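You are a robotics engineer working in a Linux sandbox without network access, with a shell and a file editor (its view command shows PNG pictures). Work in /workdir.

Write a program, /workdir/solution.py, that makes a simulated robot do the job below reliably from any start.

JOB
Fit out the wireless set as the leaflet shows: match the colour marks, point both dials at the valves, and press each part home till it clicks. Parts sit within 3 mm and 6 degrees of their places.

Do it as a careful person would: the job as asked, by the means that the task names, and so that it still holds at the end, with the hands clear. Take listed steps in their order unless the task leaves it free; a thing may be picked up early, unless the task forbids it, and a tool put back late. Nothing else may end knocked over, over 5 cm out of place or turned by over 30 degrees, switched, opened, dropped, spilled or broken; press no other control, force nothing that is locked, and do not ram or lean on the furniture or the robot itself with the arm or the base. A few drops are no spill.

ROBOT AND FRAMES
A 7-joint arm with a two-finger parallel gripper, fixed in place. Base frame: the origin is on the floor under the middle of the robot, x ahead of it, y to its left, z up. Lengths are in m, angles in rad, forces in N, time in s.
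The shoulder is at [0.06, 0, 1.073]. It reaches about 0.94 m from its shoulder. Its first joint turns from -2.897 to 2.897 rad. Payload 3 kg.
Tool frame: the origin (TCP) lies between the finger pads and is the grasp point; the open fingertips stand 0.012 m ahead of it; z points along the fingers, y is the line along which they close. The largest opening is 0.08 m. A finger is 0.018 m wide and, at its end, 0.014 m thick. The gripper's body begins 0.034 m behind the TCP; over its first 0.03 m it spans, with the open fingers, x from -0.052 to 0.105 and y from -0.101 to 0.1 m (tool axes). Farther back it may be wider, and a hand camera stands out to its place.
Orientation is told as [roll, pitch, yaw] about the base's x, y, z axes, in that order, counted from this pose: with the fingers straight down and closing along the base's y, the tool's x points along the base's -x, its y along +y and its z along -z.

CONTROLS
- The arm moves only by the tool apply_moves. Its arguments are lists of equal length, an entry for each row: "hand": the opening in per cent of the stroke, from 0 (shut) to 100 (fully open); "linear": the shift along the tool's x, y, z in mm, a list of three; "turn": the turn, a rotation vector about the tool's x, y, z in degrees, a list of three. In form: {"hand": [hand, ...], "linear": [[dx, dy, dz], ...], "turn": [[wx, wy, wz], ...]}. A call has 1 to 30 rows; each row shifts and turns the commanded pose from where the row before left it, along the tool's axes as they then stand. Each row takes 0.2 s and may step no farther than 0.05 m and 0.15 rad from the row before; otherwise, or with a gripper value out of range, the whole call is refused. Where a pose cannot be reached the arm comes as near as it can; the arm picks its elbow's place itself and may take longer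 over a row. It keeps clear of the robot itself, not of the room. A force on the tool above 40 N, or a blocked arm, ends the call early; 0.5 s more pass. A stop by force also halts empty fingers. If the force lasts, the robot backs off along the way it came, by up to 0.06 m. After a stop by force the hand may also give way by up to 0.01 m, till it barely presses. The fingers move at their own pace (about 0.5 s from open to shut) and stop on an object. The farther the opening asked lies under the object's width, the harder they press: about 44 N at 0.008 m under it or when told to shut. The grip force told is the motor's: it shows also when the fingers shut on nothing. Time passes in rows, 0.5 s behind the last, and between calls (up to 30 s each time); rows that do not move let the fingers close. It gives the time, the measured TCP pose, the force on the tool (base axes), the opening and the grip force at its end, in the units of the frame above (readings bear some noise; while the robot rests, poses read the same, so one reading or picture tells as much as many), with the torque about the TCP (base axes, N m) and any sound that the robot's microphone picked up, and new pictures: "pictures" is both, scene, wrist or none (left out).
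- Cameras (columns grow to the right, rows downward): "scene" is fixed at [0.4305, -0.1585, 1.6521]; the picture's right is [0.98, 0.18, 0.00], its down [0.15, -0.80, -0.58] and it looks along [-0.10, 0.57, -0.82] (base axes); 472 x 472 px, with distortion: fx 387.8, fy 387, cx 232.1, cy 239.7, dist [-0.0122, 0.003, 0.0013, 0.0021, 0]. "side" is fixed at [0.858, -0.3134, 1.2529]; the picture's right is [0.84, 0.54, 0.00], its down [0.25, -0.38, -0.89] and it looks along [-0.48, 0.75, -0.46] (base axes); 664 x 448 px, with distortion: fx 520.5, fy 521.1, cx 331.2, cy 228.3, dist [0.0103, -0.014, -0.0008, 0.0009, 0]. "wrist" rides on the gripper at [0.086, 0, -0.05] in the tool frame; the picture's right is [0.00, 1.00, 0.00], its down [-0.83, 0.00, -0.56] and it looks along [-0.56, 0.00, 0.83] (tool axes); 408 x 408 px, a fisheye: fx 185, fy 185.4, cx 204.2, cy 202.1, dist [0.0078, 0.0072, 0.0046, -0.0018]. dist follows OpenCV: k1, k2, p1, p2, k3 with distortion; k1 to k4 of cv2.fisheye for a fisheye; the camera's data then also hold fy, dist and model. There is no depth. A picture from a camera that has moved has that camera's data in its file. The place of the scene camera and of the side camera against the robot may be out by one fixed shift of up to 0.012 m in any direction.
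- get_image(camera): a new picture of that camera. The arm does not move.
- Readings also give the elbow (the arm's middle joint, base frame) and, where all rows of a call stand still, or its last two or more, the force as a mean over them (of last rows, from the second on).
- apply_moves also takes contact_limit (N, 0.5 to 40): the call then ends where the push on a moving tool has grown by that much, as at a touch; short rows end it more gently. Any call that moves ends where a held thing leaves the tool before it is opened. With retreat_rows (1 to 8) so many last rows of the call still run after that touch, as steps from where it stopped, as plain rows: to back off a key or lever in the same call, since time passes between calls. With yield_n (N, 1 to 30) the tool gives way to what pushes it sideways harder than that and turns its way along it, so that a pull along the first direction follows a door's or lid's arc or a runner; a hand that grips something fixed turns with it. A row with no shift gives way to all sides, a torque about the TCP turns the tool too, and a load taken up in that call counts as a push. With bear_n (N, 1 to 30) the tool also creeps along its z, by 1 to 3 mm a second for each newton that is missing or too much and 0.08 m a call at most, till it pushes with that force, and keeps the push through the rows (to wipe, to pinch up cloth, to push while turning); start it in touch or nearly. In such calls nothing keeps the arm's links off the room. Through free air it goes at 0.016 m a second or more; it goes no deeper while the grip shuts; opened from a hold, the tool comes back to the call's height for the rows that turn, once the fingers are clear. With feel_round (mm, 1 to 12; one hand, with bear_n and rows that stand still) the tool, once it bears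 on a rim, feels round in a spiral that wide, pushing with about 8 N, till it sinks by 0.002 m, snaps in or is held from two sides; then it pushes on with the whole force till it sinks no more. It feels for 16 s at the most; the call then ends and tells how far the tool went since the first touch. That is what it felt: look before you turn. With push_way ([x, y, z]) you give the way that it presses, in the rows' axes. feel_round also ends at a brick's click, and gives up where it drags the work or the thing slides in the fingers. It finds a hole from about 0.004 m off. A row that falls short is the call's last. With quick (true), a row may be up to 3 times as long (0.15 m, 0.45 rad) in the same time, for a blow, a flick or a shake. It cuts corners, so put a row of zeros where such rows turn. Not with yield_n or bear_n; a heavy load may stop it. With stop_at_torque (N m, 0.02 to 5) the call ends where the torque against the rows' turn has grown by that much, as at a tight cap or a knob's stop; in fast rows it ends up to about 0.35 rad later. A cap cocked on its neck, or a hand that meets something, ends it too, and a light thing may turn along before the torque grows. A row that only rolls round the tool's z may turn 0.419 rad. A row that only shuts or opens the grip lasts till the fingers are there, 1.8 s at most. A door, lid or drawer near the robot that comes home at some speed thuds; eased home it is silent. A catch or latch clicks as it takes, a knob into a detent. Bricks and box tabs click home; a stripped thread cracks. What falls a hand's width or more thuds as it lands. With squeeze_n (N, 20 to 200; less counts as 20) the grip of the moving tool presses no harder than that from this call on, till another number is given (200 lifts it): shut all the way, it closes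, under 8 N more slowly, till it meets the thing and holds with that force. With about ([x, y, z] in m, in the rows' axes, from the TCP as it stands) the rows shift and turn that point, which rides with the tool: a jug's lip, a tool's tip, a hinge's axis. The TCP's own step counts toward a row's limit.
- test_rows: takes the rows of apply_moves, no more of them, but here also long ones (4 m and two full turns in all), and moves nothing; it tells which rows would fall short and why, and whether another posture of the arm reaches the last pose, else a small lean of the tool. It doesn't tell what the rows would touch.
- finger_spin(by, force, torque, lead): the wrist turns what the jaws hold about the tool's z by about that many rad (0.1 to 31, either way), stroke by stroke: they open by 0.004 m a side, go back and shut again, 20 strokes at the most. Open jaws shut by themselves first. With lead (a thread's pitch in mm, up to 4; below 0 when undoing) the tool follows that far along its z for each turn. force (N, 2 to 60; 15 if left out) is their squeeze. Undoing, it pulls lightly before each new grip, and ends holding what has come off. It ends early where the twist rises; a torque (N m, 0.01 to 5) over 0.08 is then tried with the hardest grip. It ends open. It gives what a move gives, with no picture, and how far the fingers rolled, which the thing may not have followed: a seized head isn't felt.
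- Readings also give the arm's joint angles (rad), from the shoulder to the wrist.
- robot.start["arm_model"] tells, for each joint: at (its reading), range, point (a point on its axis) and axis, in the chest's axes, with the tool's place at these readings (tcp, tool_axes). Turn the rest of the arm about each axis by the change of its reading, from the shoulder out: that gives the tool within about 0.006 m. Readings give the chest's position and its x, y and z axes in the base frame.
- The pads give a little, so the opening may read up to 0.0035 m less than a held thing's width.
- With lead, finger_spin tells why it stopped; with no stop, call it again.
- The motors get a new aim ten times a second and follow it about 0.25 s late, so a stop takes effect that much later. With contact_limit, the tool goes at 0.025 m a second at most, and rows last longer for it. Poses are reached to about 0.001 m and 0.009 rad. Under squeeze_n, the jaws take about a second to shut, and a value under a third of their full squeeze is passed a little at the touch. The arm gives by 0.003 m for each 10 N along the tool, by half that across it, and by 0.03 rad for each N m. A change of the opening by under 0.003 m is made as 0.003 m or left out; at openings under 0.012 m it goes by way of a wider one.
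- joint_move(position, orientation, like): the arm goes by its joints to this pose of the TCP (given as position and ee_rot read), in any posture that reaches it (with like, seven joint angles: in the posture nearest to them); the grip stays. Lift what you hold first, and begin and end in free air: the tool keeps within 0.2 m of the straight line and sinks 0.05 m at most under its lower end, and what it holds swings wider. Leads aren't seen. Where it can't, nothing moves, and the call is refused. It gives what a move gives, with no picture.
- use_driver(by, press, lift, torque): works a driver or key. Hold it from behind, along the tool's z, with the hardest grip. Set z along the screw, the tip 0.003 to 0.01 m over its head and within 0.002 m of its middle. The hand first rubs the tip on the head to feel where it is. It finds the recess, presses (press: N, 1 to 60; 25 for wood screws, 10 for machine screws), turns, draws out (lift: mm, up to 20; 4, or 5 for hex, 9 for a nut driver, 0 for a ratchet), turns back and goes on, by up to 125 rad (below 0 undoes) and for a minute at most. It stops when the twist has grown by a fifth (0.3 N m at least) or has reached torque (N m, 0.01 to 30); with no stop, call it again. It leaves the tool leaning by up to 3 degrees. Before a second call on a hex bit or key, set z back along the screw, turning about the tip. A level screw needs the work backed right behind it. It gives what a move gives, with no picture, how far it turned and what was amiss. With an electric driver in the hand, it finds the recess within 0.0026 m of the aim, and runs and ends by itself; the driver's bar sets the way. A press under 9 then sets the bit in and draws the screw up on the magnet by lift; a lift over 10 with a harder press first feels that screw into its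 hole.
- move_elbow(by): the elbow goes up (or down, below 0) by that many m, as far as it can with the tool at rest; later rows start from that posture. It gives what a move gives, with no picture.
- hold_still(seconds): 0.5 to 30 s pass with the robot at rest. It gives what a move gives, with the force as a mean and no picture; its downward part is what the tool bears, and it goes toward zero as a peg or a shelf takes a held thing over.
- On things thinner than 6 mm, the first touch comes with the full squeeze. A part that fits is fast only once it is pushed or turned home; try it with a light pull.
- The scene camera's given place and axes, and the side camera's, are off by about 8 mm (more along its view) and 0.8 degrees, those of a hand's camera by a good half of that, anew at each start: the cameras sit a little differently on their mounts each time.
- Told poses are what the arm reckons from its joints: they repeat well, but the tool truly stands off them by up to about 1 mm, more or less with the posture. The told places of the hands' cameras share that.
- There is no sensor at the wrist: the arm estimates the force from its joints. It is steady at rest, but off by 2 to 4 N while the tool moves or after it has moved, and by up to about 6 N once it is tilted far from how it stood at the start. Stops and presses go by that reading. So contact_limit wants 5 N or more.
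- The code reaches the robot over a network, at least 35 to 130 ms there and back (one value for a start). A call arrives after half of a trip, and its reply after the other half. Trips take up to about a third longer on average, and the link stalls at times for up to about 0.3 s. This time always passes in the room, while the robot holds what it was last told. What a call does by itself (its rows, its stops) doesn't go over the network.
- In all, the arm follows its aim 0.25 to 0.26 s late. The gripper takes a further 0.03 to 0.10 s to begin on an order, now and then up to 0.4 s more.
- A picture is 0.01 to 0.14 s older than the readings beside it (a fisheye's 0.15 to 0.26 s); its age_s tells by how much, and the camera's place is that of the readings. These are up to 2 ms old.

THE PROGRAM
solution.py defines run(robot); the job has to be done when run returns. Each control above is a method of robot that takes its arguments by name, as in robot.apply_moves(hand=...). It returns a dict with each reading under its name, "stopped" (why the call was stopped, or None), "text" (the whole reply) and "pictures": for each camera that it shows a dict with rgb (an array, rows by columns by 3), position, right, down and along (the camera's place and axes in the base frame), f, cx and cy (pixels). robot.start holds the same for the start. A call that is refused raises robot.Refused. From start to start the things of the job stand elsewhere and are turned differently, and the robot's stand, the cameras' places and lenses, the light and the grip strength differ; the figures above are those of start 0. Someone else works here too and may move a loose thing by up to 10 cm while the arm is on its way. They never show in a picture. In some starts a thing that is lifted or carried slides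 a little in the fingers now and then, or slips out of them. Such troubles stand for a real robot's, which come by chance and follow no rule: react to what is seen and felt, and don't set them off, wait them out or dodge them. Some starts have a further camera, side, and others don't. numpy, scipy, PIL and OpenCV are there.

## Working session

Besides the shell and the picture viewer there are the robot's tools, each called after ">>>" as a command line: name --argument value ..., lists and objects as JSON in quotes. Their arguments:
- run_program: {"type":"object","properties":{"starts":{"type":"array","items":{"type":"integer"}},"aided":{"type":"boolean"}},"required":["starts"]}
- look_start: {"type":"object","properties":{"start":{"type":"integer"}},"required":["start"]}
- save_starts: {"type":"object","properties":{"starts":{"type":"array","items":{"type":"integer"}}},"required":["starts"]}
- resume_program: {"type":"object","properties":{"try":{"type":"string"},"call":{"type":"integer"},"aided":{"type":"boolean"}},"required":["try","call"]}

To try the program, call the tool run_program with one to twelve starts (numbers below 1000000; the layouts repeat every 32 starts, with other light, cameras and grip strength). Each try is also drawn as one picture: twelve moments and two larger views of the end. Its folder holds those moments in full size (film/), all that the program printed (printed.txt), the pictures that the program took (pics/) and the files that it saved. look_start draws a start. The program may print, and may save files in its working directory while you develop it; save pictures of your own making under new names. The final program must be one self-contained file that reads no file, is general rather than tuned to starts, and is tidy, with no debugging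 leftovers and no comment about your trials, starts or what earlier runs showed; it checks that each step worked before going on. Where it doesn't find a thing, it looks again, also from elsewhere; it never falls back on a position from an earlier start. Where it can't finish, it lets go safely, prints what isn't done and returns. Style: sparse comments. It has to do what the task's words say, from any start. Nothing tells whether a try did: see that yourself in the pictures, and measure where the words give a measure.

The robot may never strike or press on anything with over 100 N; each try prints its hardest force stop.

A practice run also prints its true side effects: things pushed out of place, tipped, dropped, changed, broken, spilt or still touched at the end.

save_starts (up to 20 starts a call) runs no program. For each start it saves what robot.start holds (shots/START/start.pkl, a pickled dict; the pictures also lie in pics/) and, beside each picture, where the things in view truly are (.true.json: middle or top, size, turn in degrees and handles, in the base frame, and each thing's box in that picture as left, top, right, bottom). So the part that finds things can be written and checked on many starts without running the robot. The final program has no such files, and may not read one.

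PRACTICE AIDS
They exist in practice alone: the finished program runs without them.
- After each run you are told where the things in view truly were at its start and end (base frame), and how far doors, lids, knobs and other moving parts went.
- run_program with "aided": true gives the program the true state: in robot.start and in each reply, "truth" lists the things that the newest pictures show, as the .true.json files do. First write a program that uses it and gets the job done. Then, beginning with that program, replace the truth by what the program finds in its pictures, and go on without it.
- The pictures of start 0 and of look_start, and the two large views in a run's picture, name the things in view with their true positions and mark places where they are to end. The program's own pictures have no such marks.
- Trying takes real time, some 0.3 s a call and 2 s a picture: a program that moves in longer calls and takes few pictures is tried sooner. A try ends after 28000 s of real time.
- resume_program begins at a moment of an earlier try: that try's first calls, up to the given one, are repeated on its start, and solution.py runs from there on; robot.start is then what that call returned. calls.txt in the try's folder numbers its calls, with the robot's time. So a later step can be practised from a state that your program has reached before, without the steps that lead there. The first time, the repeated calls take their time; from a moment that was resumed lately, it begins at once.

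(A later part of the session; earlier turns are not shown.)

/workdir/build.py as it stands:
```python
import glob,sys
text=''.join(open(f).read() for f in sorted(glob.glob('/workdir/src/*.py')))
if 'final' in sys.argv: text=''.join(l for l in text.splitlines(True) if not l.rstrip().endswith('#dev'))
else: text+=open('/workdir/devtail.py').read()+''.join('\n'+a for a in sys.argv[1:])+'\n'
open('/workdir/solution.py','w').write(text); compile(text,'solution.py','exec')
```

```bash
cd /workdir && cat src/h_bench.py src/i_job.py devtail.py
```

```text
class Part:
    def __init__(self, kind, pose, merit=1.0):
        self.kind, self.pose, self.shape = kind, levelled(kind, pose), SHAPES[kind]
        self.merit, self.moves, self.inspected = merit, 0, False

    @property
    def middle(self):
        return self.pose(KINDS[self.kind].middle)


class Bench:
    """What is known of the table, and which move comes next."""

    def __init__(self, kinematics, chassis):
        self.kinematics, self.chassis = kinematics, chassis
        self.terrain, self.stale = Terrain(chassis), False
        self.loose, self.fitted, self.failures = [], [], []

    def missing(self):
        return [place for step in STEPS for place in step if place not in self.fitted]

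    def fixed(self, more=()):
        return [(SET, self.chassis), (PLINTH, self.chassis)] + [
            (SHAPES[kind], self.chassis @ seat) for kind, seat in [*self.fitted, *more]]

    def things(self, *without):
        return self.fixed() + [(part.shape, part.pose) for part in self.loose if part not in without]

    def room(self, *without):
        return Room(self.terrain, self.things(*without), self.kinematics, self.failures)

    def order(self, step):
        """The seats of a step from the end that leaves the hand the most room."""
        def cost(places):
            total = 0.0
            for i, (kind, seat) in enumerate(places):
                room = Room(self.terrain, self.fixed(places[:i]), self.kinematics)
                placings = room.placings(kind, self.chassis @ seat)
                total += min(usable(kind, placings, rest, 1).cost.min(initial=50) for rest in table_rests(kind))
            return total

        return min((step, step[::-1]), key=cost)

    def plan(self, kind, seat):
        """The next move towards filling a seat, and the part that it moves."""
        parts, seat = [part for part in self.loose if part.kind == kind], self.chassis @ seat
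        placings = self.room(*parts).placings(kind, seat)
        if not parts or not len(placings.cost):
            return NO_MOVE, None
        least, options = placings.cost.min() + (kind in PLUGS), []

        def offer(part, move, extra):
            options.append((move._replace(cost=move.cost + extra), part))

        def best():
            return min(options, key=lambda option: option[0].cost)

        rooms = {part: self.room(part) for part in parts}
        for part, room in rooms.items():
            offer(part, plan_fitting(room, kind, part.pose, seat, placings), -least)
        for part, room in rooms.items():
            if best()[0].cost < 5:
                break
            grasps = pinches(kind, part.pose)
            lifts = varied(room, grasps, part.pose, 12)
            offer(part, plan_staging(room, kind, part.pose, lifts, placings), 2 + 2 * part.moves - least)
            now, staging = lifts.cost.min(initial=np.inf), options[-1][0].cost
            if np.isinf(staging):
                offer(part, plan_tumble(room, kind, part.pose, lifts), 5)
            if now > 4:
                rest = min(staging - now, 8) if now < np.inf else 4
                offer(part, plan_drag(room, kind, part.pose, grasps), rest + 1.5)
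            if now > 6 and best()[0].cost > 10:
                for other, move in self.clearings(part, grasps):
                    offer(other, move, rest + 2 + 3 * other.moves)
        return best()

    def clearings(self, part, grasps):
        """Moves that take a neighbour out of the way of lifting a part."""
        def lifting(*without):
            return varied(self.room(part, *without), grasps, part.pose, 1).cost.min(initial=40)

        near = [other for other in self.loose
                if other is not part and np.linalg.norm(other.middle - part.middle) < 0.17]
        if not near or lifting(*near) > lifting() - 2:
            return
        for other in near:
            rest = [third for third in near if third is not other]
            left = min(lifting(other), lifting(*near) + 4 if lifting(*rest) > lifting(*near) + 2 else 30)
            room = self.room(other)
            lifts = varied(room, pinches(other.kind, other.pose), other.pose, 8)
            move = plan_staging(room, other.kind, other.pose, lifts)
            yield other, move._replace(cost=move.cost + left)


# ---------------------------------------------------------------- the job

# Where the hand's camera looks from: its place over the set in mm, the tool's yaw and tilt.
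ROUND_THE_SET = ((0, -150, 270, 0, 0), (60, -90, 230, 80, 20), (-60, -90, 230, -80, 20),
                 (0, -70, 230, -170, 10), (0, -220, 190, 0, -25), (0, -70, 260, 0, 30))
OVER_THE_TABLE = ((0, -150, 270, 0, 0), (-250, -60, 290, 20, 5), (-330, -190, 280, 30, 0),
                  (-330, -340, 270, 30, 0), (-110, -350, 250, 0, 0), (0, -220, 200, 0, -25),
                  (110, -350, 250, 0, 0), (330, -340, 270, -30, 0), (330, -190, 280, -20, 0),
                  (270, -60, 280, -10, 5))
FROM_ELSEWHERE = ((480, -270, 280, -30, 0), (200, -220, 240, 0, 0), (190, -20, 270, 0, 20),
                  (0, 0, 270, 0, 25), (-190, -20, 270, 0, 20), (-200, -220, 240, 0, 0),
                  (-480, -300, 300, 30, 0))


def lifted(tool, by):
    """The tool drawn back upwards, square to the line along which its fingers close."""
    return tool.shifted(by * unit(EZ - tool.R[:, 1] * tool.R[2, 1]))


def matched(kind, pose, like):
    """Of the poses that look the same, the one nearest to another."""
    if kind == "knob" or kind in VALVES:
        return Pose(pose.p, turn_onto(like.R[:, 2], pose.R[:, 2]) @ like.R)
    return max(pose @ symmetries(kind), key=lambda twin: (twin.R * like.R).sum())


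def fit_held(kind, pose, view):
    """The pose of the part in the fingers, with the share of its edges that agree."""
    sight, closing = unit(pose(KINDS[kind].middle) - view.pose.p), view.tool.R[:, 1]
    across = unit(np.cross(closing, sight))
    axes = np.c_[across, closing, np.cross(across, closing)]
    prior = stiffness((1, 0.2, 0.2), (0.5, 0.08 if kind in COILS else 0.5, 0.5), axes)
    return refine(SHAPES[kind], pose, [view], prior, (6, 4, 3, 2), pivot=pose.inv()(view.tool.p),
                  lenient=True)


class Job:
    def __init__(self, robot):
        self.robot, self.arm = robot, Arm(robot)
        self.kinematics = self.arm.kinematics
        self.bench = self.colour = self.held = None
        self.phantoms, self.troubles = [], 0

    # ------------------------------------------------------------ getting about

    def check(self, stopped):
        if self.held and self.arm.width < 8 * MM:
            raise Trouble(f"the {self.held.kind} slipped out of the hand")
        if stopped:
            raise Trouble(stopped)

    def tour(self, frame, stops):
        """Pictures from high above the table."""
        views = []
        for *place, yaw, tilt in stops:
            R = frame.R @ lean(90 + yaw, tilt)
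            tool = Pose(frame(np.array(place) * MM) - R @ Arm.CAMERA, R)
            inwards = unit((self.kinematics.shoulder - tool.p) * [1, 1, 0])
            tools = tool.shifted(np.arange(0, 0.3, 0.02)[:, None] * inwards)
            q, room = self.kinematics.solve(tools)
            for i in np.flatnonzero(room > 0.1)[:1]:
                self.arm.swing(tools[i], q[i])
                self.arm.follow(rest=1)
                views.append(self.arm.look())
        return views

    def travel(self, goal):
        """Up, across and down to a pose, clear of all that is known."""
        arm, room = self.arm, self.bench.room()
        points = np.vstack([BODY[::3], finger_points(arm.width)[::2]])
        if self.held:
            points = np.vstack([points, self.held.pose(self.held.shape.skin(7)[0])])
        ends, routes = stack([arm.aim, goal]), []
        low = ends(points)[..., 2].min(1) - self.bench.chassis.p[2]
        outwards = (ends.p - self.kinematics.shoulder) * [1, 1, 0]
        seeds = [arm.joints] * 2 + [self.kinematics.solve(goal[None])[0][0]] * 2
        for radius, height in product((1, 0.62, 0.5), (0.06, 0.11, 0.16, 0.21)):
            high = ends.shifted(np.maximum(height - low, 0)[:, None] * EZ)
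            shrink = np.minimum(radius / np.linalg.norm(outwards, axis=1, keepdims=True) - 1, 0)
            inner = high.shifted(shrink * outwards)
            way = stack([high[0], inner[0], inner[1], high[1]])
            q, slack = self.kinematics.solve(way, seeds)
            if slack[1:].min() > 0.01:
                routes.append((room.passes(q, points), way, q))
                if routes[-1][0] == len(room.MARGINS):
                    break
        kept, way, q = max(routes, key=lambda route: route[0], default=(0, None, None))
        if kept < len(room.MARGINS): note("travel", kept, len(routes)) #dev
        if kept < 2:
            self.bench.failures.append(goal)
            raise Trouble("no clear way")
        if way.p[0, 2] > arm.aim.p[2] + MM:
            self.check(arm.follow(way[0]))
        for i in (1, 2, 3):
            if i == 2 or np.linalg.norm(way.p[i] - way.p[i - 1]) > MM:
                arm.swing(way[i], q[i])
        self.check(arm.follow(goal, step=0.02, rest=1))

    def rise(self):
        """Straight up till the hand is above everything on the table."""
        tool = self.arm.aim
        low = tool(np.vstack([BODY, FINGERS]))[:, 2].min() - self.bench.chassis.p[2]
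        if low < 0.16:
            self.arm.follow(lifted(tool, 0.02), lifted(tool, 0.02).shifted(max(0.14 - low, 0) * EZ))

    def withdraw(self):
        """Takes the open hand high over the front of the table."""
        self.rise()
        self.arm.grip(0.08)
        self.travel(self.bench.chassis @ Pose((0, -0.24, 0.28), lean(90)))

    # ------------------------------------------------------------ looking

    def locate(self):
        """Finds the set, and with it how the hand's camera sits."""
        pictures = self.robot.start["pictures"]
        for attempt, table in enumerate((0.74, 0.74, 0.71, 0.77)):
            if attempt:
                pictures = {name: self.robot.get_image(camera=name)["pictures"][name] for name in pictures}
            views = [View(picture) for name, picture in pictures.items() if name == "scene" or attempt]
            near, _ = max((find_set(view, table, find_set(view, table)[0]) for view in views),
                          key=lambda found: found[1])
            chassis = calibrate(self.tour(near, ROUND_THE_SET), near)
            if chassis:
                self.bench = Bench(self.kinematics, chassis)
                return
        raise Trouble("the set was not found")

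    def relocate(self, view):
        """Takes the set's pose anew from a picture of it from above."""
        chassis, others = self.bench.chassis, self.bench.fixed()[2:]
        pose, share = refine(SET, chassis, [view], FLAT, others=others)
        if share < 0.45:
            pose, _ = find_set(view, chassis.p[2])
            pose, share = refine(SET, pose, [view], FLAT, (12, 8, 5, 3, 2, 1.5))
        note("relocate", share, (pose.p - chassis.p) / MM, rotvec(pose.R @ chassis.R.T) / DEG) #dev
        if share > 0.45 and np.abs(pose(0.1 * np.eye(3)) - chassis(0.1 * np.eye(3))).max() > 1.2 * MM:
            self.bench.chassis = pose

    def read(self, view, carve=False):
        terrain = self.bench.terrain
        colour = read_colours(view, terrain.frame, self.colour)
        self.colour = colour if self.colour is None else self.colour
        if carve:
            terrain.carve(view, self.bench.chassis)
        return view

    def survey(self):
        """Maps the table afresh and finds all parts that are not fitted yet."""
        bench, views, terrain = self.bench, [], Terrain(self.bench.terrain.frame)
        wanted = Counter(kind for kind, _ in bench.missing())
        for stops in OVER_THE_TABLE, FROM_ELSEWHERE:
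            new = self.tour(terrain.frame, stops)
            if not views:
                self.relocate(new[0])
            bench.terrain, bench.loose = terrain, []
            views += [self.read(view, carve=True) for view in new]
            terrain.outline()
            terrain.clear(PLINTH, bench.chassis, 6 * MM)
            search, where = Search(views, terrain, bench.fixed()), terrain.exposed()
            for kind in filter(wanted.get, KINDS):
                doubted = [place for other, place in self.phantoms if other == kind]
                bench.loose += [Part(kind, pose, merit)
                                for merit, pose in search.find(kind, wanted[kind], where, doubted)]
            if sum(part.merit > 0.45 for part in bench.loose) == sum(wanted.values()):
                break
        for part in bench.loose:
            terrain.clear(part.shape, part.pose, 0.012)
        dev_survey(self, views) #dev

    def search(self, views, part):
        near = [(shape, pose) for shape, pose in self.bench.things(part)
                if np.linalg.norm(pose(shape.skin(12)[0]) - part.middle, axis=1).min() < 0.2]
        return Search(views, self.bench.terrain, near)

    def close_views(self, place):
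        """Pictures of a place from above, from two sides."""
        side, yaw, tilt = combinations(range(7), range(0, 360, 30), (-20, 0, 20, 35))
        R, at, views = lean(yaw, tilt), side * np.pi / 3, []
        sights = unit(np.c_[np.cos(at), np.sin(at), 0 * at] * 0.6 * (side[:, None] > 0) + EZ)
        tools = Pose(place + 0.175 * sights - R @ Arm.CAMERA, R)
        seen = -np.einsum("ni,nij->nj", sights, R)
        costs = self.bench.room().costs(tools.shifted(-0.015 * EZ), 0.08, {0: 0})[0] + 0.7 * (side > 0)
        costs[(seen @ Arm.SIGHT < 0.78) | (seen[:, 0] < -0.6)] = np.inf
        for _ in range(2):
            i = (costs - (R * self.arm.aim.R).sum((1, 2)) / 4).argmin()
            if np.isfinite(costs[i]):
                self.travel(tools[i])
                self.arm.grip(0.08)
                views.append(self.read(self.arm.look(), carve=True))
                costs += 10 * np.maximum(sights @ sights[i] - 0.8, 0) ** 0.5
        return views

    def inspect(self, part):
        """Looks closely at a part, and around it if it is not there."""
        terrain, kind = self.bench.terrain, part.kind
        views = self.close_views(part.middle)
        if not views:
            part.inspected = True
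            return
        search = self.search(views, part)
        merit, pose = search.examine(kind, part.middle)
        if merit < 0.55:
            gap = np.linalg.norm(terrain.places - terrain.frame.inv()(part.middle)[:2], axis=2)
            found = self.search(views, part).find(kind, 1, (gap < 0.13) & terrain.table)
            merit, pose = max([(merit, pose), *found], key=lambda find: find[0])
        guesses = [pose] * bool(merit > 0.45) + [part.pose] * bool(merit < 0.55 < part.merit)
        share, pose = max((search.confirm(kind, guess, stiffness((2, 2, 0.15), (0.3, 0.3, 3)))
                           for guess in guesses), key=lambda fit: fit[0], default=(0, None))
        dev_seen("inspect", self, part, (merit, share), pose, views) #dev
< truncated lines 308-373 >
...ve.start)
            arm.grip(move.opening)
            arm.follow(lifted(move.start, 0.025))
            return False
        self.bench.loose.remove(part)
        self.held, part.pose = part, (move.start.inv() @ part.pose).shifted(-error * [1, 0, 1])
        dev_held("closed", self) #dev
        self.check(arm.follow(lifted(arm.aim, 0.03), step=0.015))
        return True

    def let_go(self, opening, pose):
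        """Opens the hand and lifts it off the part, which is left at a pose."""
        part, self.held = self.held, None
        part.pose = pose
        self.bench.loose.append(part)
        self.arm.grip(opening)
        self.arm.follow(lifted(self.arm.aim, 0.025), step=0.01)

    def put_down(self, move):
        self.travel(move.end.shifted(0.02 * EZ))
        self.arm.follow(move.end, contact_limit=6, rest=1)
        note("put", (self.arm.pose.p - move.end.p) / MM, self.arm.force) #dev
        self.let_go(move.release, move.goal)

    def put_aside(self):
        """Lays what the hand holds on an open spot."""
        part, room = self.held, self.bench.room()
        grasp = Grasps(part.pose.inv()[None], np.array([self.arm.width + 2 * MM]), np.zeros(1))
        move = plan_staging(room, part.kind, self.arm.pose @ part.pose, grasp)
        if np.isinf(move.cost):
            move = plan_tumble(room, part.kind, self.arm.pose @ part.pose, grasp)
        if np.isinf(move.cost):
            raise Trouble(f"no room to lay the {part.kind} down")
        self.put_down(move)

    def align(self, move):
        """From a picture over the seat: the tool's pose with the held part home."""
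        arm, part, bench = self.arm, self.held, self.bench
        view = arm.look()
        pose, share = fit_held(part.kind, arm.pose @ part.pose, view)
        others = bench.fixed()[2:] + [(part.shape, pose)]
        near, seen = refine(SET, bench.chassis, [view], stiffness((0.4, 0.4, 0.2), (0.02, 0.02, 0.2)),
                            others=others, pivot=bench.chassis.inv()(move.goal.p))
        dev_align(self, view, pose, share, near, seen, move) #dev
        if share > 0.4:
            part.pose = arm.pose.inv() @ pose
        seat = near @ bench.chassis.inv() @ move.goal if seen > 0.3 else move.goal
        seat = matched(part.kind, seat, pose)
        goal = seat @ part.pose.inv()
        if np.isinf(bench.room().costs(goal[None], move.release, {0: 0})[0][0]):
            goal = Pose(seat.p - move.end.R @ part.pose.p, move.end.R)
        return goal, seat

    def insert(self, move):
        """Feels the held part into its socket and presses it; lets go if it is in, and tells so."""
        arm, kind = self.arm, self.held.kind
        rim = 9.5 * MM if kind in ("knob", "dial") else 12.5 * MM
        self.travel(move.end.shifted((rim + 0.012) * EZ))
        goal, seat = self.align(move)
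        arm.clicked, lowest = False, goal.p[2] - 3.5 * MM

        def on_rim():
            return not arm.clicked and arm.pose.p[2] - goal.p[2] > rim - 4 * MM

        self.check(arm.settle(goal.shifted((rim + 3.5 * MM) * EZ), 0.8 * MM, step=0.005))
        arm.follow(arm.aim.shifted(-0.01 * EZ), step=0.0025)
        arm.press(11, lowest)
        note("try", (arm.pose.p[2] - goal.p[2]) / MM, arm.force) #dev
        if on_rim():
            arm.feel(4 if kind in VALVES else 6)
            note("felt", (arm.pose.p - goal.p) @ self.bench.chassis.R / MM, arm.force) #dev
        astray = np.linalg.norm((arm.pose.p - goal.p)[:2]) > 5.5 * MM
        if not on_rim():
            arm.press(20 if astray else 33 if kind in VALVES else 27, lowest)
        arm.ease()
        self.check(None)
        if not arm.clicked and (on_rim() or astray or kind in VALVES):
            return False
        self.let_go(move.release, seat)
        return True

    def press_home(self, part):
        """Presses on top of a part with shut fingertips, till it clicks."""
        arm = self.arm
        top = part.pose.p + EZ * part.shape.skin(1.5)[0][:, 2].max()
        hands, awkward = fingertips(top[None])
        costs = self.bench.room().costs(hands.shifted(5 * MM * EZ), 0, {0: 0})[0] + 6 * awkward
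        if np.isinf(costs.min()):
            return
        hand = hands[costs.argmin()]
        arm.follow(arm.aim.shifted(0.03 * EZ))
        arm.grip(0)
        self.travel(hand.shifted(0.025 * EZ))
        arm.settle(hand.shifted(0.014 * EZ))
        arm.follow(arm.aim.shifted(-0.017 * EZ), contact_limit=7)
        arm.press(37, hand.p[2] - 3 * MM)
        note("pressed", arm.clicked, (arm.pose.p - hand.p) / MM) #dev
        arm.ease()
        arm.follow(arm.aim.shifted(0.03 * EZ))

    # ------------------------------------------------------------ the steps

    def fit(self, part, move):
        """Takes the held part to its seat; returns whether it clicked home there."""
        if not self.insert(move):
            note("NOSOCKET") #dev
            self.bench.failures.append(move.end)
            self.rise()
            self.put_aside()
            return False
        if not self.arm.clicked:
            self.press_home(part)
        return self.arm.clicked

    def next_move(self, kind, seat):
        """The next move towards filling a seat and its part; no move, if that needs a look first."""
        bench = self.bench
        move, part = bench.plan(kind, seat)
        for other in bench.loose if np.isinf(move.cost) else ():
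            if other.kind == kind:
                if not other.inspected:
                    return None, other
                bench.terrain.clear(other.shape, other.pose, 0.035)  # it may be hemmed in by mere shadows
        if np.isinf(move.cost):
            move, part = bench.plan(kind, seat)
        dev_plan(self, kind, seat, move, part) #dev
        if np.isinf(move.cost):
            raise Trouble("no way to get at one")
        delicate = part.merit < 0.6 or move.cost > 7 or move.seated and kind in COILS
        return None if delicate and not part.inspected else move, part

    def advance(self, kind, seat):
        """Takes one step towards filling a seat: a look, a drag, a move or the fitting itself."""
        move, part = self.next_move(kind, seat)
        if move:
            move = self.approach(part, move)
            if not move:
                return
            part.moves, part.inspected = part.moves + 1, False
            if not move.width:
                self.drag(part, move)
            elif self.pick(part, move):
                if not move.seated:
                    self.put_down(move)
                    return
                if self.fit(part, move):
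                    self.bench.loose.remove(part)
                    self.bench.fitted.append((kind, seat))
                    return
        self.inspect(part)

    def free_hand(self):
        self.rise()
        if self.held and self.arm.width > 8 * MM:
            self.put_aside()
        self.held = None
        self.withdraw()

    def fill(self, kind, seat):
        """Works on one seat till it is filled, or till too much has gone wrong."""
        enough = self.troubles + 5
        for _ in range(30):
            if (kind, seat) in self.bench.fitted or self.troubles >= enough:
                return
            try:
                if self.bench.stale:
                    self.free_hand()
                    self.survey()
                    self.bench.stale = False
                self.advance(kind, seat)
            except Exception as trouble:
                print(f"{kind}: {trouble}")
                dev_trouble(self, trouble) #dev
                self.troubles, self.bench.stale = self.troubles + 1, True

    def work(self):
        self.locate()
        self.survey()
        dev_stop(self) #dev
        for step in STEPS:
            for kind, seat in self.bench.order(step) * 2:
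                self.fill(kind, seat)
        for kind, seat in self.bench.missing():
            self.fill(kind, seat)

    def finish(self):
        """Leaves the hand empty and clear, and tells what is not done."""
        for _ in range(3 if self.bench else 0):
            try:
                self.free_hand()
                break
            except Exception as trouble:
                print(f"While clearing the hand: {trouble}")
        dev_review(self) #dev
        missing = self.bench.missing() if self.bench else sum(STEPS, [])
        for kind, seat in missing:
            print(f"Not done: the {kind} at {seat.p[0] / MM:+.0f} mm from the set's middle.")
        if not missing:
            print("All parts clicked home.")


def run(robot):
    dev_begin(robot) #dev
    job = Job(robot)
    try:
        job.work()
    except Exception as trouble:
        print(f"Stopped: {trouble}")
        dev_trouble(job, trouble) #dev
    finally:
        job.finish()


import sys, time, pickle, traceback
np.set_printoptions(precision=1, suppress=True, linewidth=170)
DEV = dict(robot=None, n=0, calls=0, t0=time.time(), truth=[], clock=0)
NAMES={'silver valve':'silver','blue valve':'blue','orange valve':'orange','red coil':'red','yellow coil':'yellow','green coil':'green','crystal detector':'detector','white link plug':'link','tuning dial':'dial','small cream knob':'knob'}
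MIDS=dict(link=6,detector=9,red=21,yellow=23,green=25,knob=10,dial=12,silver=43.5,blue=43.5,orange=43.5)
def note(*a): print('%4d %4.0f'%(DEV['calls'],time.time()-DEV['t0']),*[round(float(x),2) if isinstance(x,(float,np.floating)) else x for x in a],file=DEV['log'])
def dev_begin(robot):
    DEV['robot']=robot; DEV['log']=open('log.txt','w',buffering=1); DEV['t0']=time.time()
    for name in ('apply_moves','joint_move','get_image'):
        def wrap(f,name=name):
            def g(**k):
                DEV['calls']+=1; r=f(**k)
                if name=='get_image': DEV['truth']=r.get('truth',[])
                return r
            return g
        setattr(robot,name,wrap(getattr(robot,name)))
def dev_reading(arm):
    if (time.time()-DEV['t0']>DEV.get('limit',12000) or DEV['calls']>DEV.get('most',1400)) and not DEV.get('over'): DEV['over']=1; raise Abort()
    r=arm.reading; h=[l[:120] for l in r['text'].split('\n') if l.startswith('heard')]
    if r['stopped'] or h: note('  >>',str(r['stopped'])[:150],h,arm.force,'w',arm.width*1000)
def dev_true(kind,pose):
    c=pose(EZ*MIDS[kind]*MM); ts=[t for t in DEV['truth'] if NAMES.get(t['name'])==kind]
    if not ts: return ''
    t=min(ts,key=lambda t:np.linalg.norm(c-t['centre']))
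    return 'ERR %s tilt %.0f/%s'%((c-t['centre'])/MM,angle(pose.R[:,2],EZ)/DEG,t['tilt'])
def dev_crop(view,shape,poses,tag):
    P=[view.project(p(Edges(view,shape,p).points)) for p in poses]; c=view.project(poses[0](shape.skin(7)[0].mean(0)))
    lo=np.clip(c-70,0,408-140).astype(int); im=cv2.resize(view.rgb[lo[1]:lo[1]+140,lo[0]:lo[0]+140,::-1],None,fx=2.4,fy=2.4,interpolation=cv2.INTER_CUBIC)
    for px,col in zip(P,((255,0,255),(0,255,0))):
        for u in ((px-lo+.5)*2.4-.5).round().astype(int): cv2.circle(im,(int(u[0]),int(u[1])),0,col,-1)
    cv2.putText(im,'%d %s'%(DEV['calls'],tag),(2,12),0,.45,(0,255,255)); cv2.imwrite('m%04d_%s.png'%(DEV['calls'],tag.split()[0]),im)
def dev_pack(v): return (v.data,v.tool.p.copy(),v.tool.R.copy(),v.opening,v.mount.p.copy(),v.mount.R.copy())
def dev_dump(tag,job,views,**k):
    b=job.bench; T=b.terrain
    pickle.dump(dict(views=[dev_pack(v) for v in views],chassis=(b.chassis.p.copy(),b.chassis.R.copy()),frame=(T.frame.p.copy(),T.frame.R.copy()),terrain=(T.height.astype('f2'),T.boards,T.table),colour=job.colour,
        loose=[(p.kind,p.pose.p.copy(),p.pose.R.copy(),p.merit) for p in b.loose],fitted=[(k_,s.p.copy()) for k_,s in b.fitted],truth=DEV['truth'],**k),open('d%04d_%s.pkl'%(DEV['calls'],tag),'wb'))
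def dev_survey(job,views):
    S=job.bench.chassis; note('survey',len(views),' '.join('%s(%.0f,%.0f)%.0f'%(p.kind[:3],*(S.inv()(p.middle)/MM)[:2],p.merit*100) for p in job.bench.loose)); dev_dump('survey',job,views)
def dev_seen(tag,job,part,merits,pose,views):
    merit=merits[1]
    if pose is None: note(tag,part.kind,'NONE')
    else:
        q=matched(part.kind,pose,part.pose); note(tag,part.kind,*merits,'moved',(q(KINDS[part.kind].middle)-part.middle)/MM,np.linalg.norm(rotvec(q.R@part.pose.R.T))/DEG,dev_true(part.kind,pose))
    if views: dev_crop(views[-1],part.shape,[pose or part.pose],'%s %s %.2f'%(tag,part.kind,merit)); dev_dump(tag,job,views,part=(part.kind,part.pose.p.copy(),part.pose.R.copy()))
def dev_held(tag,job):
    if not DEV.get('extra',0): return
    v=job.arm.look(); p=job.held; e=job.arm.pose@p.pose; f,sh=fit_held(p.kind,e,v); R=v.tool.R
    note(tag,sh,'d',(f.p-e.p)@R/MM,rotvec(f.R@e.R.T)@R/DEG,'model',dev_true(p.kind,e)); dev_dump(tag,job,[v],part=(p.kind,e.p.copy(),e.R.copy()))
def dev_align(job,view,pose,share,near,seen,move):
    p=job.held; e=job.arm.pose@p.pose; S=job.bench.chassis; R=view.tool.R
    note('align',p.kind,share,'d',(pose.p-e.p)@R/MM,rotvec(pose.R@e.R.T)@R/DEG,'set',seen,((near@S.inv()@move.goal).p-move.goal.p)/MM,'model',dev_true(p.kind,e),'fit',dev_true(p.kind,pose))
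    dev_crop(view,p.shape,[pose],'align %s %.2f'%(p.kind,share)); dev_dump('align',job,[view],part=(p.kind,e.p.copy(),e.R.copy()),goal=(move.goal.p.copy(),move.goal.R.copy()))
def dev_desc(S,t):
    R=S.R.T@t.R; return '(az%.0f ln%.0f cam%+.0f)'%(np.arctan2(-R[1,2],-R[0,2])/DEG,np.arccos(min(-R[2,2],1))/DEG,np.arcsin(R[2,0])/DEG)
def dev_plan(job,kind,seat,m,part):
    S=job.bench.chassis
    if np.isinf(m.cost): dev_dump('noplan',job,[]); return note('PLAN none',kind,seat.p[0]*1000)
    what='fit' if m.seated else 'drag' if not m.width else 'stage' if part.kind==kind else 'park'
    note('PLAN',what,part.kind,(S.inv()(part.middle)/MM).round(),'->',(S.inv()(m.goal(KINDS[part.kind].middle))/MM).round()[:2],'c%.1f'%m.cost,dev_desc(S,m.start),dev_desc(S,m.end))
class Abort(BaseException): pass
def dev_trouble(job,t):
    note('TROUBLE',t)
    if not isinstance(t,Trouble): traceback.print_exc(file=DEV['log'])
    if job.troubles>=DEV.get('troubles',7): raise Abort()
def dev_stop(job):
    if 'steps' in DEV:
        global STEPS
        STEPS=tuple(STEPS[i] for i in DEV['steps'])
def dev_review(job):
    if not job.bench or job.held: return
    b=job.bench; V=[job.read(v) for v in job.tour(b.chassis,((0,-120,250,0,0),(0,-220,190,0,-25)))]; dev_dump('review',job,V); out=[]
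    for k,s in b.fitted:
        S=Search(V,b.terrain,[t for t in b.fixed() if np.linalg.norm(t[1].p-(b.chassis@s).p)>1e-3]); P=b.chassis@s
        p,sh=refine(SHAPES[k],P,V,stiffness(1,1),(4,3,2),S.neighbours(P),KINDS[k].middle,lenient=True); out.append('%s %.2f %s'%(k[:3],sh,(p.p-P.p)/MM)+(' ptr %.0f'%(rotvec(S.pointer(P,[0,1]).R@P.R.T)[2]/DEG) if k=='dial' else ''))
    note('review',*out); note('DONE',len(b.fitted),'troubles',job.troubles)
_run=run
def run(robot):
    try: _run(robot)
    except Abort: note('ABORT'); print('ABORT')
    except Exception: traceback.print_exc(file=DEV['log']); print('CRASH')
```

```bash
cd /workdir && python3 build.py && sed -n 208,282p src/i_job.py && cat src/f_arm.py
```

```text
            merit, pose = max([(merit, pose), *found], key=lambda find: find[0])
        guesses = [pose] * bool(merit > 0.45) + [part.pose] * bool(merit < 0.55 < part.merit)
        share, pose = max((search.confirm(kind, guess, stiffness((2, 2, 0.15), (0.3, 0.3, 3)))
                           for guess in guesses), key=lambda fit: fit[0], default=(0, None))
        dev_seen("inspect", self, part, (merit, share), pose, views) #dev
        if share < 0.5:
            if part.merit < 0.55:
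                self.phantoms.append((kind, part.middle))
            self.bench.loose.remove(part)
            raise Trouble(f"lost sight of a {kind}")
        moved = np.linalg.norm(pose(KINDS[kind].middle) - part.middle)
        part.pose, part.merit, part.inspected = levelled(kind, pose), max(merit, 0.6), moved < 0.04
        terrain.clear(part.shape, part.pose, 0.008)

    def recheck(self, part):
        """The part's pose as seen from just above it, if it still lies about where it did."""
        view = self.read(self.arm.look())
        search = self.search([view], part)
        share, pose = search.confirm(part.kind, part.pose, stiffness((0.5, 0.5, 0.15), (0.3, 0.3, 1)))
        dev_seen("recheck", self, part, (share, share), pose, [view]) #dev
        if not part.inspected and part.kind == "dial" and not alike(search.pointer(pose, [0]), pose, 5):
            return None
        if share < (0.45 if part.inspected else 0.65):
            return None
        return matched(part.kind, pose, part.pose)

    # ------------------------------------------------------------ handling

    def approach(self, part, move):
        """Hovers over a part; returns the move as corrected by a last look, if it still holds."""
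        self.arm.grip(move.opening)
        self.travel(lifted(move.start, 0.02).shifted(0.02 * EZ))
        pose = self.recheck(part)
        if pose is None:
            if part.inspected:
                self.bench.failures.append(move.start)
            self.inspect(part)
            return None
        start, part.pose = pose @ part.pose.inv() @ move.start, pose
        before, now = self.bench.room(part).costs(stack([move.start, start]), move.opening, {0: 0})[0]
        if not alike(start, move.start, 8) or now > before + 3:
            part.pose = levelled(part.kind, pose)
            return None
        if not move.width:
            move = move._replace(end=start.shifted(move.end.p - move.start.p))
        self.check(self.arm.follow(lifted(start, 0.022)))
        return move._replace(start=start)

    def drag(self, part, move):
        arm = self.arm
        arm.follow(move.start.shifted(-0.006 * EZ), contact_limit=6)
        sunk = np.clip(arm.pose.p[2] - move.start.p[2], -4 * MM, 4 * MM) - 3 * MM
        arm.follow(move.start.shifted(sunk * EZ), step=0.002)
        note("drag", sunk / MM, arm.force) #dev
        arm.follow(move.end.shifted(sunk * EZ), step=0.005, rest=1, contact_limit=16)
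        note("dragged", (arm.pose.p - move.end.p) / MM, arm.force) #dev
        part.pose = part.pose.shifted((arm.pose.p - move.start.p) * [1, 1, 0])
        arm.follow(arm.aim.shifted(0.03 * EZ))

    def pick(self, part, move):
        """Takes a part and lifts it; returns whether it is in the hand."""
        arm = self.arm
        arm.settle(move.start, contact_limit=8)
        error = move.start.inv()(arm.pose.p)
        if np.linalg.norm(error) < 2.5 * MM:
            arm.grip(0)
            note("gripped", arm.width / MM, move.width / MM, error / MM, arm.force) #dev
        least = move.width - 6 * MM if move.seated else 0.7 * move.width
        if arm.opening or not least < arm.width < move.width + 2.5 * MM:
            note("missed", error / MM, arm.force) #dev
            self.bench.failures.append(move.start)
            arm.grip(move.opening)
            arm.follow(lifted(move.start, 0.025))
            return False
        self.bench.loose.remove(part)


# ---------------------------------------------------------------- the arm

class Kinematics:
    def __init__(self, start):
        model = start["arm_model"]
        chest = Pose(start["chest position"], np.array(start["chest axes"]).T)
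        self.zero = np.array(model["at"])
        self.low, self.high = np.array(model["range"]).T
        self.points, self.axes = chest(model["point"]), unit(model["axis"] @ chest.R.T)
        self.tool = chest @ Pose(model["tcp"], np.array(model["tool_axes"]).T)
        self.shoulder = self.points[1]

    def forward(self, q):
        """Tool places and axes, joint places and axes, for an array of postures."""
        R, t = np.broadcast_to(np.eye(3), (len(q), 3, 3)), np.zeros((len(q), 3))
        points, axes = [], []
        for point, axis, turn in zip(self.points, self.axes, (q - self.zero).T[..., None, None]):
            points.append(R @ point + t), axes.append(R @ axis)
            cross = np.cross(np.eye(3), axis)
            R = R @ (np.eye(3) + np.sin(turn) * cross + (1 - np.cos(turn)) * (cross @ cross))
            t = points[-1] - R @ point
        return R @ self.tool.p + t, R @ self.tool.R, np.stack(points, 1), np.stack(axes, 1)

    def solve(self, poses, seeds=None):
        """Elbow-up postures for the poses and their room to the nearest limit (< 0: no way)."""
        p, R = poses.p, poses.R
        if seeds is None:
            q = np.tile([0, 0.4, 0, 1.9, 0, 1.1, 0.0], (len(p), 1))
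            wrist = p - 0.2 * R[:, :, 2] - self.shoulder
            q[:, 0] = np.arctan2(wrist[:, 1], wrist[:, 0])
            _, now, _, axes = self.forward(q)
            change = R @ now.transpose(0, 2, 1)
            twist = Rotation.from_matrix(change).as_quat()
            q[:, 6] = 2 * np.arctan2((twist[:, :3] * axes[:, 6]).sum(1), twist[:, 3])
        else:
            q = np.array(seeds, float)
        for step in range(24):
            at, now, points, axes = self.forward(q)
            error = np.c_[p - at, 0.3 * rotvec(R @ now.transpose(0, 2, 1))]
            J = np.concatenate([np.cross(axes, at[:, None] - points), 0.3 * axes], 2)
            back = J @ np.linalg.inv(J.transpose(0, 2, 1) @ J + 1e-4 * np.eye(6))
            wish = -0.5 * q * (np.arange(7) == 2) * (step < 18)
            error -= np.einsum("nj,nji->ni", wish, J)
            move = wish + np.einsum("nji,ni->nj", back, error)
            q += move / np.maximum(1, np.abs(move).max(1, keepdims=True) / 0.4)
            q[:, 3] = np.maximum(q[:, 3], 0.55)
        if seeds is None:
            middle = (self.low[6] + self.high[6]) / 2
            q[:, 6] = (q[:, 6] - middle + np.pi) % (2 * np.pi) + middle - np.pi
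        room = np.minimum(np.minimum(q - self.low, self.high - q).min(1), q[:, 3] - 0.55)
        return q, np.where(np.linalg.norm(error, axis=1) < MM, room, -1.0)


class Trouble(Exception):
    """Things are not as they were taken to be."""


class Arm:
    CAMERA, SIGHT = np.array([0.086, 0, -0.05]), np.array([-0.56, 0, 0.83])

    def __init__(self, robot):
        self.robot, self.reading = robot, robot.start
        self.kinematics = Kinematics(robot.start)
        self.aim, self.opening = self.pose, 0.08
        self.mount, self.clicked = Pose(), False

    @property
    def pose(self):
        turn = Rotation.from_euler("xyz", self.reading["ee_rot"]).as_matrix()
        return Pose(self.reading["position"], turn @ DOWN)

    @property
    def joints(self):
        return np.array(self.reading["joint angles"])

    @property
    def width(self):
        return self.reading["width"]

    @property
    def force(self):
        return np.array(self.reading["ft_force"])

    def take(self, reading, aim):
        self.reading = reading
        self.aim = self.pose if reading["stopped"] else aim
        self.clicked |= bool(re.search(r"heard:.*(snap|click)", reading["text"]))
        dev_reading(self) #dev
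        return reading["stopped"]

    def follow(self, *poses, step=0.04, rest=0, **options):
        """Goes through the poses in straight lines; returns why it stopped, if it did."""
        path = [self.aim]
        for goal in poses:
            last = path[-1]
            count = int(np.ceil(max(np.linalg.norm(goal.p - last.p) / step, 1e-3,
                                    np.linalg.norm(rotvec(goal.R @ last.R.T)) / 0.14)))
            path += [last.towards(goal, (i + 1) / count) for i in range(count)]
        path += [path[-1]] * rest
        rows = [a.inv() @ b for a, b in zip(path, path[1:])]
        for first in range(0, len(rows), 30):
            batch = rows[first:first + 30]
            reading = self.robot.apply_moves(
                hand=[float(self.opening / 0.08 * 100)] * len(batch),
                linear=[(row.p / MM).tolist() for row in batch],
                turn=[(rotvec(row.R) / DEG).tolist() for row in batch], **options)
            if self.take(reading, path[first + len(batch)]):
                return reading["stopped"]
        return None

    def swing(self, goal, q):
        """Goes by the joints to a pose, in pieces that stray little from straight lines."""
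        way = np.linspace(self.joints, q, 21)
        p, R, _, _ = self.kinematics.forward(way)
        if (np.linalg.norm(p - np.linspace(p[0], p[-1], 21), axis=1).max() > 0.13
                or p[:, 2].min() < min(p[0, 2], p[-1, 2]) - 0.03):
            self.swing(Pose(p[10], R[10]), way[10])
            way, p, R = way[10:], p[10:], R[10:]
        angles = Rotation.from_matrix(goal.R @ DOWN).as_euler("xyz")
        try:
            stopped = self.take(self.robot.joint_move(
                position=goal.p.tolist(), orientation=angles.tolist(), like=q.tolist()), goal)
        except self.robot.Refused:
            note("refused", self.joints, q) #dev
            stopped = self.follow(*Pose(p, R)[2:-1:2], goal, step=0.03)
            if np.linalg.norm(self.pose.p - goal.p) > 0.01 or not alike(self.pose, goal, 5):
                stopped = stopped or "the arm fell short"
        if stopped:
            raise Trouble(stopped)

    def settle(self, goal, tolerance=0.45 * MM, **options):
        """Goes to a pose and takes out what error is left."""
        stopped = self.follow(goal, rest=1, **options)
        for _ in range(2):
            error = goal.p - self.pose.p
            if not stopped and tolerance < np.linalg.norm(error) < 4 * MM:
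                stopped = self.follow(self.aim.shifted(error))
        return stopped

    def feel(self, width):
        """Bears down and feels round for a hole, in a spiral of so many mm."""
        self.follow(rest=1, bear_n=12, feel_round=width, push_way=(-self.aim.R[2]).tolist())
        self.aim = self.pose

    def press(self, limit, lowest):
        """Pushes straight down, giving way to the sides, till it clicks."""
        while not self.clicked and self.force[2] < limit - 1.5 and self.pose.p[2] > lowest:
            aside = self.force * [1, 1, 0]
            aside *= 0.25 * (np.linalg.norm(aside) > 1.5)
            down = np.clip((limit - self.force[2]) / 2.2, 1.5, 5)
            stopped = self.follow(self.aim.shifted((aside - down * EZ) * MM), step=0.003)
            note("press", (self.pose.p[2] - lowest) / MM, self.force, (self.pose.p - self.aim.p) / MM) #dev
            if stopped or self.pose.p[2] - self.aim.p[2] > 0.035:
                break

    def ease(self):
        self.follow(Pose(self.pose.p, self.aim.R))

    def grip(self, opening):
        if abs(opening - self.opening) > 0.5 * MM:
            self.opening = float(np.clip(opening, 0, 0.08))
            self.follow(rest=1)

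    def look(self):
        picture = self.robot.get_image(camera="wrist")["pictures"]["wrist"]
        return View(picture, self.mount, self.pose, self.width)
```

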